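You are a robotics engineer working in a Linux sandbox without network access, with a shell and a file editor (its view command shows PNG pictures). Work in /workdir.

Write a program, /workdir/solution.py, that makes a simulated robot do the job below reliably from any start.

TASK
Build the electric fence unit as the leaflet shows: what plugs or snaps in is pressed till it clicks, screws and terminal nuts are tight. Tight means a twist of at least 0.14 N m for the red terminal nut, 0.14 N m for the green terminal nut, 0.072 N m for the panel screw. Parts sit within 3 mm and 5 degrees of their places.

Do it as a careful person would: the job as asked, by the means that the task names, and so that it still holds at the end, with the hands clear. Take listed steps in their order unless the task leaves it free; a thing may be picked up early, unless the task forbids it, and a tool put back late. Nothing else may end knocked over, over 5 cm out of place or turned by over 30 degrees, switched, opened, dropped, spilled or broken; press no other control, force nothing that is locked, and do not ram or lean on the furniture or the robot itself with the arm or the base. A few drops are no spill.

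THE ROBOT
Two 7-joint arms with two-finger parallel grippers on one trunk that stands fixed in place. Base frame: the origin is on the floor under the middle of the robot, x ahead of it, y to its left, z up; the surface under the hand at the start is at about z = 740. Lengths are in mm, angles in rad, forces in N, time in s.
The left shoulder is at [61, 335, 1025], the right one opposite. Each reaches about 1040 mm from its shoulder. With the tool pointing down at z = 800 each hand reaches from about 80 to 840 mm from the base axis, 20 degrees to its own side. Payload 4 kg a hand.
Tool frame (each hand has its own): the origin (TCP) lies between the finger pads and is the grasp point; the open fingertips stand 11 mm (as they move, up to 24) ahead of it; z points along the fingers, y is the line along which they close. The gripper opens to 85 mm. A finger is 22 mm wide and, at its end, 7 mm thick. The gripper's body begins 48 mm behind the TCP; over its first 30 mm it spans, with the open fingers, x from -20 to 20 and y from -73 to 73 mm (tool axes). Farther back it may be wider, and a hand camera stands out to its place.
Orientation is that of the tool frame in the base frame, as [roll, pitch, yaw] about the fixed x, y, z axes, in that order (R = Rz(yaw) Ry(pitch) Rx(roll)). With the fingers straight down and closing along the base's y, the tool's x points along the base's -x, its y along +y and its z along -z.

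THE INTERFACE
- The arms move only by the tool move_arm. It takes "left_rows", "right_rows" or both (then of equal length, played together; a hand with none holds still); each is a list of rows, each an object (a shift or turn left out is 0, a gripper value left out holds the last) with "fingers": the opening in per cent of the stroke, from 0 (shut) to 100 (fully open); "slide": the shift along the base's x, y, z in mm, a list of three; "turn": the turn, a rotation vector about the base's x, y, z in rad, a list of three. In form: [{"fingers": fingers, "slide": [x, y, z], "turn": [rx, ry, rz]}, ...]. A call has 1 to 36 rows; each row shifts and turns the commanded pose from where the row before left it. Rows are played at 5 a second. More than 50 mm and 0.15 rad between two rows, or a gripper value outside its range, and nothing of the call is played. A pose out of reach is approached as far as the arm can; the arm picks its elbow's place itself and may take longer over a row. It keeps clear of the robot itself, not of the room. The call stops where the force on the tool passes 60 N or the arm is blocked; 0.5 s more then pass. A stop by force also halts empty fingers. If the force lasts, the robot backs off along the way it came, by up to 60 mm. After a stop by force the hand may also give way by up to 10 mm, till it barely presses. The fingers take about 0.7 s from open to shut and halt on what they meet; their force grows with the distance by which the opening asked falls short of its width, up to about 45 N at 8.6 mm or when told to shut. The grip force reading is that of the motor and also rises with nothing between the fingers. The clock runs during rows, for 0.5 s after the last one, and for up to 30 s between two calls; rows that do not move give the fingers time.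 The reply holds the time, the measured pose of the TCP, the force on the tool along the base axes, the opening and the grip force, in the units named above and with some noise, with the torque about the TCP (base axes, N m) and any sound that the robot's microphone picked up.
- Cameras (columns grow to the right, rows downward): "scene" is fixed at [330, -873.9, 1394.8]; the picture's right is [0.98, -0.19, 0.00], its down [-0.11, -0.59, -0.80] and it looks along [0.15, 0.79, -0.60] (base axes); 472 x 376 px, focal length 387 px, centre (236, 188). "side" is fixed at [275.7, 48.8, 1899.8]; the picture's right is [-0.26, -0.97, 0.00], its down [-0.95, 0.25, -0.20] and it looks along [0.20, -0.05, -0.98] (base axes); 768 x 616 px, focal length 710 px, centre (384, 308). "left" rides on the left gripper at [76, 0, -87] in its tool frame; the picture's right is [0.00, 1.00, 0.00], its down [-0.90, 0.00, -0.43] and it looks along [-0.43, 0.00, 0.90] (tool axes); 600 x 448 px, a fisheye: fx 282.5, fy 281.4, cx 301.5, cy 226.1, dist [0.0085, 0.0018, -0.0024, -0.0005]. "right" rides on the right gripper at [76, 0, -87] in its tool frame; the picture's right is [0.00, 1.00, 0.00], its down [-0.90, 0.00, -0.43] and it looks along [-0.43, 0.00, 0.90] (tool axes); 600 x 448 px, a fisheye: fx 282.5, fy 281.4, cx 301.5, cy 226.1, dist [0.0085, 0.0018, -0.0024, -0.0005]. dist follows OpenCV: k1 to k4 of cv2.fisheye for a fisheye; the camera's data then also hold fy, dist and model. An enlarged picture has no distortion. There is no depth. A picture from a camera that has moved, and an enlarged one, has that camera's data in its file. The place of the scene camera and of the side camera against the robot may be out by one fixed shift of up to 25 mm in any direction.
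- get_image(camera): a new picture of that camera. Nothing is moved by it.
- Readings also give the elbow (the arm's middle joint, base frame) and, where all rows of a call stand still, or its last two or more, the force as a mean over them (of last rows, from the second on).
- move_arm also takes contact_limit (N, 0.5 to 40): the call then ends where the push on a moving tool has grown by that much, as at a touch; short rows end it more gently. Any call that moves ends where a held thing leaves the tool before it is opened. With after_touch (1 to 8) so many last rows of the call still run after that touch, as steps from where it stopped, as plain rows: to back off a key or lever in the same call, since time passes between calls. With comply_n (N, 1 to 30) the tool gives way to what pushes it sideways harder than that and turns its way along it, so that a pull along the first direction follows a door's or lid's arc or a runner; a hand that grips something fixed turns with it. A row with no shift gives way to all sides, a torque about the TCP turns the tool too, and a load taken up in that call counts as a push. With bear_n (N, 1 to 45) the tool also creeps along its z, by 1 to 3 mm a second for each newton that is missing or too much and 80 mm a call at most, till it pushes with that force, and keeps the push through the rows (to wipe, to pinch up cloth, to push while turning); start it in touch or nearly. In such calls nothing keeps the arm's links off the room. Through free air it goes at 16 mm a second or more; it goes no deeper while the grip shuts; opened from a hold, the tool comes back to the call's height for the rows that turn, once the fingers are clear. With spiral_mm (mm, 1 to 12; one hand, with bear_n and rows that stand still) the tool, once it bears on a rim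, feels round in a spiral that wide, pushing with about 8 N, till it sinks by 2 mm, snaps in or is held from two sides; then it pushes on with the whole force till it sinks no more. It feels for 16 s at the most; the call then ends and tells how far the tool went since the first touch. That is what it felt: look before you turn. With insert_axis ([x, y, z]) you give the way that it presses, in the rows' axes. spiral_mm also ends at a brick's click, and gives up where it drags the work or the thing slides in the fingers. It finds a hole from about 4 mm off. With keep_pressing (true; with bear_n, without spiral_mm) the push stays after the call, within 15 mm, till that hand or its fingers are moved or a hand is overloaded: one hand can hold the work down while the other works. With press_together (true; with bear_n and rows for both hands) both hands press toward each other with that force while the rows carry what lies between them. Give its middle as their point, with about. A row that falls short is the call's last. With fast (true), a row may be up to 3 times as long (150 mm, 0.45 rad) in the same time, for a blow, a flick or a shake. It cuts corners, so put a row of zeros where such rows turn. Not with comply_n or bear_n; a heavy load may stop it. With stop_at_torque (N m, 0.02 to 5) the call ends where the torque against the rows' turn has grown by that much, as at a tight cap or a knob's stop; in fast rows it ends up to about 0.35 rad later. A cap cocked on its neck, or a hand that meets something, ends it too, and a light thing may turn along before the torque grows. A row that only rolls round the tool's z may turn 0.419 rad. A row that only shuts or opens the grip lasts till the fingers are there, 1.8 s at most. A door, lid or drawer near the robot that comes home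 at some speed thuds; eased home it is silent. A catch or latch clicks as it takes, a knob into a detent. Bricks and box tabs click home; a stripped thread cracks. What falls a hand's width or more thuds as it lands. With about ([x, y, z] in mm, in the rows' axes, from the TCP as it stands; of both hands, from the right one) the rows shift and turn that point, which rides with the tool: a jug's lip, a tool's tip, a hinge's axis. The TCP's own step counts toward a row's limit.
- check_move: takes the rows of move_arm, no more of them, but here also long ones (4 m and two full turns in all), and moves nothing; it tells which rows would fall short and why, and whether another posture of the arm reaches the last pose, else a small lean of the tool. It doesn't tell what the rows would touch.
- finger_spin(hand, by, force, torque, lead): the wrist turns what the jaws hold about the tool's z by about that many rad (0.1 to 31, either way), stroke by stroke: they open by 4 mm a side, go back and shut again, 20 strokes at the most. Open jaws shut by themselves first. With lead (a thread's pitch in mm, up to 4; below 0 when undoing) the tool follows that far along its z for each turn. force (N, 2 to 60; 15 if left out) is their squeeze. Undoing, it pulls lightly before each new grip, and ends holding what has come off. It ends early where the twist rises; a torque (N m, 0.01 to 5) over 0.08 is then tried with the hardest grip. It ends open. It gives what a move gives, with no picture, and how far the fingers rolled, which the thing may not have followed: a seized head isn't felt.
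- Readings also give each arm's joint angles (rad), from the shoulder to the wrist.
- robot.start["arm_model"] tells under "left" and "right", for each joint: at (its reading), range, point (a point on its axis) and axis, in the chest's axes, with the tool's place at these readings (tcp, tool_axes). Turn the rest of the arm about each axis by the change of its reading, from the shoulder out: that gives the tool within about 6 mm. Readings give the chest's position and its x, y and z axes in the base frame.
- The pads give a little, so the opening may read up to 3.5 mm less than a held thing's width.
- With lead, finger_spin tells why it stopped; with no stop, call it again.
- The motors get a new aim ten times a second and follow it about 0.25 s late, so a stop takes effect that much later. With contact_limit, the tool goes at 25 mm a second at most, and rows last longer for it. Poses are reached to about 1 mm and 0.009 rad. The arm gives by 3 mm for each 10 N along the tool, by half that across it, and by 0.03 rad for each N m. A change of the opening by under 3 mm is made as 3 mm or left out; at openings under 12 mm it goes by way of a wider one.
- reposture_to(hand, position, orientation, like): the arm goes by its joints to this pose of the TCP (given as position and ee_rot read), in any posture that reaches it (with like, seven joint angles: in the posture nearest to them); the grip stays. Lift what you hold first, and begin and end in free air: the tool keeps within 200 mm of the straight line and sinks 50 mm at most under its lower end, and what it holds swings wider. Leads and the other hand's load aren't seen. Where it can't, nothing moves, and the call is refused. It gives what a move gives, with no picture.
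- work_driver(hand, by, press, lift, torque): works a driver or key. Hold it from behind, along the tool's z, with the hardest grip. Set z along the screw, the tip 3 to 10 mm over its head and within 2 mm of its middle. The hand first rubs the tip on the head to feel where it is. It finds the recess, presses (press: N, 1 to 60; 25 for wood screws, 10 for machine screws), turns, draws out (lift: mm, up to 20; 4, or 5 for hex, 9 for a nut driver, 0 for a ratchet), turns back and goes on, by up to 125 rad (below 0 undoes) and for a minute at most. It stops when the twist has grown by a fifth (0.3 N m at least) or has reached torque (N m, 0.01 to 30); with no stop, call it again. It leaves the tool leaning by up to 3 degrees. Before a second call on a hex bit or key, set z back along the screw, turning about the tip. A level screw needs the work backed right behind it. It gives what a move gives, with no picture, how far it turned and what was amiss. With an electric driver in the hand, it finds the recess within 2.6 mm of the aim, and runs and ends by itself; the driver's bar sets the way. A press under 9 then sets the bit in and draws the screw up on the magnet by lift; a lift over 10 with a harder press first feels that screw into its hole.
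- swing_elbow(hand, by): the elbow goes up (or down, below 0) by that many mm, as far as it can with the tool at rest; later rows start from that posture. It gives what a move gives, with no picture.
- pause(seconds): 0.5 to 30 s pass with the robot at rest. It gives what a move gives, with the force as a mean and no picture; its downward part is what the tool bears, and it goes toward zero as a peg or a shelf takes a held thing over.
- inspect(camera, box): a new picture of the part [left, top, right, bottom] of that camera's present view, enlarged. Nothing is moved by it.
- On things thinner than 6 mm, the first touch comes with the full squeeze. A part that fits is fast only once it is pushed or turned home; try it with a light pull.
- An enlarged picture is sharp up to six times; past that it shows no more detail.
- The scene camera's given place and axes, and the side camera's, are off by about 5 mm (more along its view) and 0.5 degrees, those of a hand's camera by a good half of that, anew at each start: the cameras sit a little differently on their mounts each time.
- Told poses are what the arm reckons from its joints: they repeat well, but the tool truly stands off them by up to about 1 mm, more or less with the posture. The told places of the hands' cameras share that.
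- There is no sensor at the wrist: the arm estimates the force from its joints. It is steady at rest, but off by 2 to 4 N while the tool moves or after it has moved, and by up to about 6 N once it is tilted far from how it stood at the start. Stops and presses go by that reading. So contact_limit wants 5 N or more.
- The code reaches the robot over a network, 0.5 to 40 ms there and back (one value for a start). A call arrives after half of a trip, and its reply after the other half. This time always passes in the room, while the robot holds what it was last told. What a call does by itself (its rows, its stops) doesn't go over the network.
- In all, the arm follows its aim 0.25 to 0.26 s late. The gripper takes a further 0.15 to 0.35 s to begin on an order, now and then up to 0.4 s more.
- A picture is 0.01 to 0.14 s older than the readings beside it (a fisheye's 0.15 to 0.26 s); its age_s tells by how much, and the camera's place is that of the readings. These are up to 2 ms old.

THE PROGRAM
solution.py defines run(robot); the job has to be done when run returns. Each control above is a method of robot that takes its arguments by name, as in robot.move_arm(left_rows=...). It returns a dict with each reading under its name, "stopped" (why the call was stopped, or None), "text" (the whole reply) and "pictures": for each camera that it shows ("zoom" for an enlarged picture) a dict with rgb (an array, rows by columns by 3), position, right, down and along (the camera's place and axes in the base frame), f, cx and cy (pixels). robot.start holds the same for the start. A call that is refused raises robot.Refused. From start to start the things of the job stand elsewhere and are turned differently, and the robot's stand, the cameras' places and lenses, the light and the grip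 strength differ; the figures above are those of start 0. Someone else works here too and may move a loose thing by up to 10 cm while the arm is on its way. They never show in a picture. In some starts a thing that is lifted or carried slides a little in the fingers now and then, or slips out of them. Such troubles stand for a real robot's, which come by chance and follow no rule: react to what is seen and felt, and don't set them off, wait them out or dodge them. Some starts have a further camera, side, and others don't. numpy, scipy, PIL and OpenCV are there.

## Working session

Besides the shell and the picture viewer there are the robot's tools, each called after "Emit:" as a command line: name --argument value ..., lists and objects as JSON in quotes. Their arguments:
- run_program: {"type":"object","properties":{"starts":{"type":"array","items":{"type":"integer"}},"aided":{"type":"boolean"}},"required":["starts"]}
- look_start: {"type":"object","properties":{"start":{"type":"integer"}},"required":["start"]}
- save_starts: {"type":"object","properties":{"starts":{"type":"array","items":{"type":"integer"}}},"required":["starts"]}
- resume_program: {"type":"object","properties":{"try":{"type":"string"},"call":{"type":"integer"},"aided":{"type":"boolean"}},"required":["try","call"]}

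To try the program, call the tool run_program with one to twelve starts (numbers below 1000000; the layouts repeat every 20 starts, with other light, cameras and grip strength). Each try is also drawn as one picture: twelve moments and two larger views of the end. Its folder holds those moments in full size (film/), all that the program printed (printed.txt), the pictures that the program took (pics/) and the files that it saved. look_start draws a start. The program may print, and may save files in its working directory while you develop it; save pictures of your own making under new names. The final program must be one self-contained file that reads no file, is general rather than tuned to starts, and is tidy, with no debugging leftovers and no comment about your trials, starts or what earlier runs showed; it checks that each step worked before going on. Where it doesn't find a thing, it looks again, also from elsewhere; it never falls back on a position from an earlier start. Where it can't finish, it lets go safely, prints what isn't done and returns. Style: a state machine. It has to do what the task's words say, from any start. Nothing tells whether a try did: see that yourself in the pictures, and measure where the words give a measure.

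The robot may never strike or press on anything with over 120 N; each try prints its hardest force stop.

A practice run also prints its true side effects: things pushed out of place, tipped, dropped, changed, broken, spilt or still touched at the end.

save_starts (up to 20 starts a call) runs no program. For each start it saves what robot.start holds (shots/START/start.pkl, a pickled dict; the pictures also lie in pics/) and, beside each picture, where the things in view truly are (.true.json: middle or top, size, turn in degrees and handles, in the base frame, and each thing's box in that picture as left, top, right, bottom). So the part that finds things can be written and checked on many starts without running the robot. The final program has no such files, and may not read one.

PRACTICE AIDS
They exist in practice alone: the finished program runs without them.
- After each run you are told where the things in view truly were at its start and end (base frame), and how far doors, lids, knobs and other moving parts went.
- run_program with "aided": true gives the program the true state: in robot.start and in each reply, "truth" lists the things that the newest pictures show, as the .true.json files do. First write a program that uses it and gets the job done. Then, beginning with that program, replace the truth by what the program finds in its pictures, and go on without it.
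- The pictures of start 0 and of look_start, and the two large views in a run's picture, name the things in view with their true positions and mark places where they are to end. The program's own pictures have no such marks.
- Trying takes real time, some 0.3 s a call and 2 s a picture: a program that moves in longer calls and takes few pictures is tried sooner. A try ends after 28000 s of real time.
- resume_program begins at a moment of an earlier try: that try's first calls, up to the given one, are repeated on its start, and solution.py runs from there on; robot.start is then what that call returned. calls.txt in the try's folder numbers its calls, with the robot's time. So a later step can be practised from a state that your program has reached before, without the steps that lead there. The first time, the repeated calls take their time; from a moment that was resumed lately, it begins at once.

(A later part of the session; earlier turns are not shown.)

```bash
cd /workdir && wc -l src/* dev/*.py && cat src/s00* src/s10*
```

```text
    11 src/s00_head.py
   175 src/s10_geometry.py
   137 src/s20_models.py
   105 src/s25_kit.py
   268 src/s30_view.py
   234 src/s40_arm.py
   211 src/s50_find.py
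   158 src/s60_bench.py
   143 src/s70_plan.py
   416 src/s80_job.py
    15 dev/build.py
    57 dev/dbg.py
    94 dev/dv.py
     3 dev/ed.py
     8 dev/fh2.py
    23 dev/fh3.py
    42 dev/fit_housing.py
    17 dev/fp.py
    40 dev/fp2.py
    60 dev/fparts.py
     9 dev/kinds.py
    53 dev/lib0.py
    18 dev/mont.py
    16 dev/ortho.py
    31 dev/pfit.py
    52 dev/pfit2.py
    16 dev/sumlog.py
     4 dev/sv.py
     6 dev/t1.py
     6 dev/t2.py
    15 dev/t3.py
     8 dev/t4.py
    11 dev/t5.py
    12 dev/tfind.py
    41 dev/tplan.py
    12 dev/tri.py
    17 dev/tstock.py
     9 dev/v1.py
    28 dev/x1.py
    35 dev/x2.py
    12 dev/x3.py
    11 dev/x4.py
    25 dev/x5.py
    26 dev/x6.py
    25 dev/x7.py
    10 dev/x8.py
    22 dev/x9.py
     8 dev/xl.py
    15 dev/y1.py
    21 dev/y2.py
  2791 total
import copy
import functools
import itertools
import math

import cv2
import numpy as np
from scipy import ndimage
from scipy.optimize import least_squares
from scipy.spatial import ConvexHull
from scipy.spatial.transform import Rotation
# ----------------------------------------------------------------------------
# Geometry
# ----------------------------------------------------------------------------

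UP = np.array([0.0, 0.0, 1.0])
DEG = math.pi / 180
LEVEL = np.eye(3)


def pose(position=(0, 0, 0), turn=(0, 0, 0)):
    """4x4 pose from a position and a rotation vector."""
    T = np.eye(4)
    T[:3, :3] = cv2.Rodrigues(np.array(turn, float))[0]
    T[:3, 3] = position
    return T


def flat_pose(x, y, z, yaw=0.0):
    return pose((x, y, z), (0, 0, yaw))


def inverse(T):
    out = np.eye(4)
    out[:3, :3] = T[:3, :3].T
    out[:3, 3] = -T[:3, :3].T @ T[:3, 3]
    return out


def carry(T, points):
    return np.asarray(points, float) @ T[:3, :3].T + T[:3, 3]


def shifted(T, by):
    out = T.copy()
    out[:3, 3] += by
    return out


def turned_about(T, point, turn):
    return pose(point, turn) @ shifted(T, -np.asarray(point, float))


def turn_between(A, B):
    """Rotation vector, in the outer frame, that takes pose A's axes to pose B's."""
    return Rotation.from_matrix(B[:3, :3] @ A[:3, :3].T).as_rotvec()


def slid_to(T, other, point):
    """T, slid over the level and turned about the upright till a point of its frame lies under that of another pose."""
    here, there = carry(T, point), carry(other, point)
    return shifted(turned_about(T, here, turn_between(T, other) * UP), (there - here) * (1, 1, 0))


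def yaw_of(T):
    return math.atan2(T[1, 0] - T[0, 1], T[0, 0] + T[1, 1])


def lean_of(T):
    return math.acos(np.clip(T[2, 2], -1, 1))


def wrap(angle):
    return (angle + math.pi) % (2 * math.pi) - math.pi


def unit(v):
    v = np.asarray(v, float)
    return v / (np.linalg.norm(v, axis=-1, keepdims=True) + 1e-12)


def rectangle(sx, sy, z, at=(0, 0)):
    return np.array([(at[0] + a * sx / 2, at[1] + b * sy / 2, z)
                     for a, b in ((1, 1), (-1, 1), (-1, -1), (1, -1))], float)


def circle(diameter, z, at=(0, 0), sides=20):
    a = np.arange(sides) * 2 * math.pi / sides
    r = diameter / 2 / (1 - (math.pi / sides) ** 2 / 3)
    return np.stack([at[0] + r * np.cos(a), at[1] + r * np.sin(a), np.full(sides, float(z))], 1)


class Solid:
    """A convex piece. `edges` is "all", "outline" (a smooth body) or "none" (it only hides)."""

    def __init__(self, points, colour, edges="all"):
        hull = ConvexHull(np.asarray(points, float))
        self.colour, self.volume = colour, hull.volume
        self.corners = hull.points[hull.vertices]
        _, first, face = np.unique(np.round(hull.equations, 4) + 0.0, axis=0,
                                   return_index=True, return_inverse=True)
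        face = face.ravel()
        self.planes = hull.equations[first]
        self.edges = []
        for i, simplex in enumerate(hull.simplices if edges != "none" else []):
            for k, j in enumerate(hull.neighbors[i]):
                if j > i and face[i] != face[j]:
                    a, b = hull.points[np.delete(simplex, k)]
                    na, nb = self.planes[face[i], :3], self.planes[face[j], :3]
                    sharp = edges == "all" and na @ nb < math.cos(35 * DEG)
                    self.edges.append(np.concatenate([a, b, na, nb, [sharp]]))


def box(sx, sy, z0, z1, colour, at=(0, 0), edges="all"):
    return Solid(np.vstack([rectangle(sx, sy, z0, at), rectangle(sx, sy, z1, at)]), colour, edges)


def rounded_box(sx, sy, z0, z1, radius, colour, at=(0, 0), edges="all"):
    core = np.vstack([rectangle(sx - 2 * radius, sy - 2 * radius, z, at) for z in (z0 + radius, z1 - radius)])
    ball = unit([v for v in itertools.product((-1, 0, 1), repeat=3) if any(v)]) * radius
    return Solid((core[:, None] + ball).reshape(-1, 3), colour, edges)


def turned(profile, colour, at=(0, 0), edges="all", sides=20):
    """A solid of revolution from (diameter, z) pairs."""
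    return Solid(np.vstack([circle(d, z, at, sides) for d, z in profile]), colour, edges)


class Model:
    """Convex solids, and closed level lines on them: marks, and the brinks where a top drops off to their right."""

    def __init__(self, solids, marks=(), brinks=()):
        self.solids = list(solids)
        self.planes = np.vstack([s.planes for s in self.solids])
        self.first_plane = np.cumsum([0] + [len(s.planes) for s in self.solids[:-1]])
        self.corners = np.vstack([s.corners for s in self.solids])
        self.low, self.high = self.corners.min(0), self.corners.max(0)
        self.middle = (self.low + self.high) / 2
        edges = [e for s in self.solids for e in s.edges]
        for line, drops in [(line, False) for line in marks] + [(line, True) for line in brinks]:
            edges += [np.concatenate([a, b, UP, unit(np.cross(b - a, UP)) if drops else UP, [1]])
                      for a, b in zip(line, np.roll(line, -1, 0))]
        self.edges = np.array(edges).reshape(-1, 13)

    def cast(self, eye, ways, margin=0.0):
        """Rays eye + t * way: t of the first hit (inf for none) and the solid that is hit."""
        if len(ways) > 4000:
            return [np.concatenate(part) for part in zip(*(self.cast(eye, half, margin) for half in np.array_split(ways, 2)))]
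        slope = ways @ self.planes[:, :3].T
        slope[np.abs(slope) < 1e-9] = 1e-9
        t = -(self.planes[:, :3] @ eye + self.planes[:, 3] - margin) / slope
        enter = np.maximum.reduceat(np.where(slope < 0, t, -np.inf), self.first_plane, 1)
        leave = np.minimum.reduceat(np.where(slope > 0, t, np.inf), self.first_plane, 1)
        enter[(enter > leave) | (leave < 0)] = np.inf
        return enter.min(1), enter.argmin(1)

    def hides(self, eye, points, margin=-0.05):
        return self.cast(eye, points - eye, margin)[0] < 1

    def gap(self, points):
        """A lower bound of each point's distance from the model; below 0 inside."""
        height = points @ self.planes[:, :3].T + self.planes[:, 3]
        return np.maximum.reduceat(height, self.first_plane, 1).min(1)

    def edge_points(self, spacing):
        """The corners, and points along all the edges."""
        lines = [np.linspace(a, b, math.ceil(np.linalg.norm(b - a) / spacing) + 1)
                 for a, b in zip(self.edges[:, :3], self.edges[:, 3:6])]
        return np.unique(np.round(np.vstack([self.corners, *lines]), 1), axis=0)

    def seen_edges(self, eye, spacing):
        """Points on the edges that show from `eye`, the edges' directions, and how sure each is to show:
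        less so a crease between two faces in view, which may be lit alike."""
        a, b = self.edges[:, :3], self.edges[:, 3:6]
        to_eye = unit(eye - (a + b) / 2)
        fa, fb = (self.edges[:, 6:9] * to_eye).sum(1), (self.edges[:, 9:12] * to_eye).sum(1)
        shown = np.where(self.edges[:, 12] > 0, np.maximum(fa, fb) > 0.02, (fa > 0) != (fb > 0))
        crease = (np.minimum(fa, fb) > 0) & (fa != fb)
        a, b, trust = a[shown], b[shown], np.where(crease[shown], 0.45, 1)
        length = np.linalg.norm(b - a, axis=1)
        count = np.diff(np.floor(np.concatenate([[0], np.cumsum(length)]) / spacing + 0.5)).astype(int)
        which = np.repeat(np.arange(len(a)), count)
        part = (np.arange(len(which)) - np.repeat(np.cumsum(count) - count, count) + 0.5) / count[which]
        points = a[which] + part[:, None] * (b - a)[which]
        free = ~self.hides(eye, points)
        return points[free], unit((b - a)[which])[free], trust[which][free]
```

```bash
cd /workdir && cat src/s20* src/s25*
```

```text
# ----------------------------------------------------------------------------
# The kit. A part's frame has its origin in the middle of its foot and the axes
# that it has when fitted: x to the back of the unit, y to its left, z up.
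# ----------------------------------------------------------------------------

TABLE = 740.0
RIM = 83.0
FLOOR = 10.0
BOARD_SEAT = 28.0
SOCKET_TOP = 10.6
PANEL_TOP = 18.0
RACK_SLOT = 9.0
POSTS = ((0, 108), (0, -108))
ROCKER_HOLES = tuple((-52, y) for y in (92, 62, 32, 2))
STUDS = {"red": (50, -30), "green": (50, -85)}


def housing_model(with_inside=False):
    solids = [box(3, 240, 0, RIM, "white", (x, 0), "none") for x in (83.5, -83.5)]
    solids += [box(170, 3, 0, RIM, "white", (0, y), "none") for y in (118.5, -118.5)]
    solids += [turned([(14, 0), (14, RIM)], "white", at, "none", 12) for at in POSTS]
    solids += [box(170, 240, 0, FLOOR, "white", edges="none"), box(198, 268, 0, 8, "wood", edges="none")]
    for a, b in itertools.product((1, -1), repeat=2):
        solids += [box(13, 46, 8, 22, "wood", (a * 92, b * 111), "none"), box(46, 13, 8, 22, "wood", (a * 76, b * 127), "none")]
    marks = [circle(d, RIM, at) for at in POSTS for d in (5, 14)]
    if with_inside:
        marks += [rectangle(sx, sy, 22, (40, y)) for sx, sy, y in ((52, 58, -72), (38, 62, -5), (46, 78, 68))]
        marks += [circle(d, 22.6, (-40, -68)) for d in (43.3, 49.5)]
    return Model(solids, marks, [rectangle(170, 240, RIM), rectangle(164, 234, RIM)[::-1]])


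def block_model(sx, sy, height, radius, colour, terminal, label, extra=()):
    terminals = [box(8, 6, height - 1, height + 1.6, "gold", (0, y)) for y in (terminal, -terminal)]
    labels = [box(0.2, 0.8 * sy, label, label + 11, "any", (x, 0)) for x in (sx / 2, -sx / 2)]
    return Model([rounded_box(sx, sy, 0, height, radius, colour, edges="outline"), *terminals, *labels, *extra])


def siren_model():
    return Model([turned([(39.6, 0), (41.8, 1.2), (41.8, 32.9), (35.6, 36)], "black"),
                  turned([(27.7, 35), (27.7, 36.3)], "yellow"), turned([(8, 35), (8, 36.4)], "black")])


def board_model():
    solids = [box(56, 110, 0, 2, "green"), box(28, 16, 2, 31.5, "metal", (0, 2.9)),
              box(12, 22, 2, SOCKET_TOP, "orange", (0, 33.9)), box(22, 11, 2, SOCKET_TOP, "red", (0, -22)),
              box(22, 11, 2, SOCKET_TOP, "yellow", (0, -43))]
    solids += [turned([(7.5, 2), (7.5, 13)], "any", at, "none", 8) for at in ((21, 33), (-22, 42), (-17, 17), (19, -31))]
    return Model(solids, [circle(2.8, 2, (x, y), 10) for x in (24, -24) for y in (51, -51)])


def plug(sx, sy, height, colour):
    """A plug's foot, with its chamfer."""
    return Solid(np.vstack([rectangle(sx - 2.4, sy - 2.4, 0), rectangle(sx, sy, 1.2), rectangle(sx, sy, height)]), colour)


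def fuse_model(colour):
    return Model([rounded_box(19, 5, 7, 21, 0.8, colour), plug(14.2, 3.4, 7, "any")])


def relay_model():
    return Model([rounded_box(22, 22, 7, 29, 0.9, "orange"), plug(4.2, 14.2, 7, "any")])


def panel_model():
    z = PANEL_TOP
    solids = [box(178, 248, 0, z, "white"), rounded_box(16, 102, 42, 52, 1.5, "black", edges="outline")]
    solids += [box(15, 10, z, 43, "black", (0, y), "none") for y in (46, -46)]
    solids += [box(5, 236, z - 1, z + 0.1, "red", (-83, 0), "none")]
    solids += [turned([(29.7, z), (29.7, z + 2)], colour, at) for colour, at in STUDS.items()]
    solids += [turned([(6, z), (6, 38)], "any", at, "none", 8) for at in (*STUDS.values(), (-52, -46))]
    marks = [rectangle(19.8, 13.8, z, at) for at in ROCKER_HOLES] + [circle(5.6, z, at, 12) for at in POSTS]
    return Model(solids, marks + [rectangle(22.4, 44.4, z, (52, 62)), circle(12.4, z, (-52, -94))])


def screw_model():
    return Model([turned([(3.6, 0), (4.8, 0.7), (4.8, 12)], "metal", sides=12),
                  turned([(9, 12), (9, 14.4), (7.2, 16)], "metal", sides=12)])


def rocker_model(colour):
    halves = [Solid([(x, y, z) for y in (7.2, -7.2) for x, z in ((0, 17), (0, 21.2), (end, 17), (end, 23.7))], colour)
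              for end in (10.5, -10.5)]
    return Model([plug(19.2, 13.2, 13, "black"), rounded_box(24, 18, 13, 17.7, 0.7, "black"), *halves])


def knob_model():
    return Model([turned([(22.5, 0), (21.8, 16.2)], "grey"), turned([(13.8, 16), (13.8, 16.8)], "grey")])


def lamp_model():
    return Model([turned([(9.6, 0), (12, 1.2), (12, 11)], "black"),
                  turned([(15, 11), (18, 12.2), (18, 13.8), (15, 15)], "any"),
                  turned([(11, 15), (15, 17.5), (15, 22), (9, 25)], "amber")])


def display_model():
    return Model([plug(22, 44, 12, "black"), rounded_box(28, 50, 12, 20.3, 0.8, "black"), box(19.2, 42, 19, 20.8, "red")])


def nut_model(colour):
    return Model([turned([(19.8, 0), (19.8, 4.5)], colour),
                  turned([(19.8, 4.5), (25.8, 7), (25.8, 19), (21.8, 21)], colour)])


def tip_length(opening):
    """How far the fingertips stand ahead of the TCP."""
    return math.sqrt(57.15 ** 2 - (opening / 2 - 5.1) ** 2) - 32.2


@functools.lru_cache(None)
def gripper_model(opening, with_body=True):
    """The hand in its tool frame."""
    tip, inner = tip_length(opening), opening / 2
    solids = []
    for side in (1, -1):
        def piece(half_width, outline):
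            return Solid([(x, side * y, z) for x in (half_width, -half_width) for y, z in outline], "black")
        solids += [piece(11, [(inner, tip), (inner + 7.5, tip), (inner + 12.7, tip - 5), (inner + 13.3, tip - 41), (inner, tip - 41)]),
                   piece(13.5, [(inner + 3, tip - 38), (inner + 14, tip - 38.5), (inner + 29, tip - 46), (inner + 33.5, tip - 53), (inner + 3, tip - 56)]),
                   piece(19.5, [(inner + 2, tip - 48), (inner + 14, tip - 48), (20, -90), (6, -80)]),
                   piece(13.5, [(inner + 33.5, tip - 53), (inner + 18, tip - 48), (30, -95), (63 + 0.12 * opening, -64 - 0.28 * opening), (66, -100)])]
    if with_body:
        solids += [box(40, 76, -70, -48, "black"), box(76, 84, -150, -62, "black"), box(26, 60, -123, -81, "black", (-44, 0)),
                   box(66, 50, -120, -80, "black", (68, 0)), box(130, 110, -330, -130, "white", (17, 0))]
    return Model(solids)


@functools.lru_cache(None)
def gripper_points(opening):
    """Points on the hand's edges, and which of them lie behind the fingers' ends."""
    points = gripper_model(opening).edge_points(4.0)
    return points, points[:, 2] < tip_length(opening) - 25


EMPTY_HOUSING = housing_model(with_inside=True)
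RELAY_BODY, RELAY_BLADE = (Model([solid]) for solid in relay_model().solids)
RACK = Model([box(42, 216, 0, 16, "wood")])
class Grip:
    """A way to hold a part: the heading of the closing line, the width between the pads, the point
    that they must cover, and how far past that point the fingertips may reach, the best first."""

    def __init__(self, heading, width, height, depths, y=0.0):
        self.heading, self.width, self.depths = heading, width, depths
        self.point = (0.0, y, height)


def fallen_poses(model, headings):
    """The poses in which a model may lie on the table, tipped over towards these headings; the most upright first."""
    centre = np.average([solid.corners.mean(0) for solid in model.solids], 0, [solid.volume for solid in model.solids])
    poses = {}
    for heading in headings:
        plane = np.array([(math.cos(heading), math.sin(heading), 0), UP])
        hull = ConvexHull(model.corners @ plane.T)
        for (a, b), (outward, upward, _) in zip(hull.points[hull.simplices], hull.equations):
            tilt, length = abs(math.atan2(outward, -upward)), np.linalg.norm(b - a)
            if tilt > 0.9 and length > 3.5 and -1.5 < (plane @ centre - a) @ (b - a) / length < length + 1.5:
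                T = pose(turn=tilt * np.cross(UP, plane[0]))
                poses[round(tilt / 0.26), heading * (tilt < 3)] = shifted(T, (TABLE - carry(T, model.corners)[:, 2].min()) * UP)
    return sorted(poses.values(), key=lean_of)


class Kind:
    """A kind of part. `symmetry` is how often it is the same in a full turn; 0 for a round one. `waist` is the
    height at which to hold it once it has fallen over, and `stand` how high over the table it stands before that."""

    def __init__(self, name, model, symmetry, grips=(), waist=None, stand=0.0):
        self.name, self.model, self.symmetry, self.grips, self.waist = name, model, symmetry, grips, waist
        self.colours = sorted({solid.colour for solid in model.solids} - {"any"})
        self.size = model.high - model.low
        self.turns = [flat_pose(0, 0, 0, yaw) for yaw in np.linspace(0, 2 * math.pi, symmetry or 24, endpoint=False)]
        self.headings = () if waist is None else (X, Y) if symmetry else (X,)
        self.rests = [flat_pose(0, 0, TABLE + stand), *fallen_poses(model, self.headings)]

    def yaws(self, T, step):
        """The turns about the upright, `step` apart, that make a difference to a part that rests like T."""
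        symmetry = self.symmetry if abs(T[2, 2]) > 0.99 else 1
        return np.arange(0, 2 * math.pi / symmetry - 0.01, step) if symmetry else (0.0,)


X, Y = 0.0, math.pi / 2
HOUSING = Kind("housing", housing_model(), 1)
TRANSFORMER = Kind("transformer", block_model(44, 50, 52.7, 3, "red", 16.5, 29.8, [box(44.1, 17.6, 0, 53.9, "black")]), 2,
                   [Grip(X, 44, 45, (8, 5, 2)), Grip(Y, 50, 45, (8, 5, 2))], 27)
CAPACITOR = Kind("capacitor", block_model(30, 54, 48, 3.6, "blue", 17.8, 27), 2,
                 [Grip(X, 30, 41, (7, 4, 1.5)), Grip(Y, 54, 41, (7, 4, 1.5))], 24)
BATTERY = Kind("battery", block_model(38, 70, 54, 6, "green", 23, 31.2), 2,
               [Grip(X, 38, 44, (7, 4, 1.5)), Grip(Y, 70, 44, (7, 4, 1.5))], 27)
BOARD = Kind("board", board_model(), 1, [Grip(X, 28, 24, (7, 4), 2.9)])
SIREN = Kind("siren", siren_model(), 0, [Grip(X, 41.8, 30, (5, 3, 1.5))], 18)
RELAY = Kind("relay", relay_model(), 2, [Grip(X, 22, 22, (7, 3)), Grip(Y, 22, 22, (7, 3))], 18)
RED_FUSE = Kind("red fuse", fuse_model("red"), 2, [Grip(X, 19, 16, (5, 2.5))], 16, RACK_SLOT)
YELLOW_FUSE = Kind("yellow fuse", fuse_model("yellow"), 2, [Grip(X, 19, 16, (5, 2.5))], 16, RACK_SLOT)
PANEL = Kind("panel", panel_model(), 1, [Grip(X, 16, 47, (12,))])
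SCREW = Kind("screw", screw_model(), 0, [Grip(X, 9, 13.2, (2.7,))], 13.2)
ROCKER_GRIPS = [Grip(X, 24, 16.5, (2.5, 1.5, 0.5)), Grip(Y, 18, 16.5, (2.5, 1.5, 0.5))]
RED_ROCKER = Kind("red rocker", rocker_model("red"), 2, ROCKER_GRIPS, 15.4)
BLACK_ROCKER = Kind("black rocker", rocker_model("black"), 2, ROCKER_GRIPS, 15.4)
KNOB = Kind("knob", knob_model(), 0, [Grip(X, 22.2, 11, (6, 3))], 9)
LAMP = Kind("lamp", lamp_model(), 0, [Grip(X, 15, 20, (4, 2))], 13)
DISPLAY = Kind("display", display_model(), 2, [Grip(X, 28, 17, (4, 2.5, 1)), Grip(Y, 50, 17, (4, 2.5, 1))], 15)
RED_NUT = Kind("red nut", nut_model("red"), 0, [Grip(X, 25.8, 14, (6, 3))], 12)
GREEN_NUT = Kind("green nut", nut_model("green"), 0, [Grip(X, 25.8, 14, (6, 3))], 12)


class Thread:
    """A thread's pitch, its length from the first touch to tight, and the twist to tighten it to."""

    def __init__(self, pitch, length, torque):
        self.pitch, self.length, self.torque = pitch, length, torque


class Step:
    """A part and its seat on its parent, where it rests, snaps in or is screwed on. The heights count from the seat:
    where it may first touch (`entry`), where it is lined up (`hover`), where it may be let go. `steepest` is how
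    many degrees the tool may lean there."""

    def __init__(self, kind, parent, seat, entry, hover, let_go=(0,), steepest=32, snaps=False, thread=None):
        self.kind, self.parent, self.seat = kind, parent, seat
        self.entry, self.hover, self.steepest, self.snaps, self.thread = entry, hover, steepest, snaps, thread
        self.let_go = (thread.length,) if thread else let_go


SOCKET = SOCKET_TOP - 7
STEPS = (
    Step(TRANSFORMER, HOUSING, flat_pose(40, -72, FLOOR), 13, 85, (0, 5)),
    Step(CAPACITOR, HOUSING, flat_pose(40, -5, FLOOR), 13, 85, (0, 5)),
    Step(BATTERY, HOUSING, flat_pose(40, 68, FLOOR), 13, 85, (0, 5)),
    Step(BOARD, HOUSING, flat_pose(-40, 35, BOARD_SEAT), 6, 67),
    Step(SIREN, HOUSING, flat_pose(-40, -68, FLOOR), 13, 85, (0, 6)),
    Step(RELAY, BOARD, flat_pose(0, 33.9, SOCKET), 7, 35, steepest=15, snaps=True),
    Step(RED_FUSE, BOARD, flat_pose(0, -22, SOCKET), 7, 35, steepest=48, snaps=True),
    Step(YELLOW_FUSE, BOARD, flat_pose(0, -43, SOCKET), 7, 35, steepest=48, snaps=True),
    Step(PANEL, HOUSING, flat_pose(0, 0, RIM + 3 - PANEL_TOP), 15, 33),
    *(Step(SCREW, PANEL, flat_pose(*at, PANEL_TOP - 12), 12, 30, steepest=82, thread=Thread(0.8, 5.2, 0.105)) for at in POSTS),
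    *(Step(BLACK_ROCKER if k else RED_ROCKER, PANEL, flat_pose(*at, PANEL_TOP - 13), 13, 30, steepest=15, snaps=True)
      for k, at in enumerate(ROCKER_HOLES)),
    Step(KNOB, PANEL, flat_pose(-52, -46, PANEL_TOP + 2.5), 18, 33, steepest=15, snaps=True),
    Step(LAMP, PANEL, flat_pose(-52, -94, PANEL_TOP - 11), 11, 28, steepest=15, snaps=True),
    Step(DISPLAY, PANEL, flat_pose(52, 62, PANEL_TOP - 12), 12, 30, steepest=15, snaps=True),
    *(Step(kind, PANEL, flat_pose(*STUDS[colour], PANEL_TOP + 5.3), 15, 31, thread=Thread(1.0, 5.7, 0.3))
      for kind, colour in ((RED_NUT, "red"), (GREEN_NUT, "green"))),
)
```

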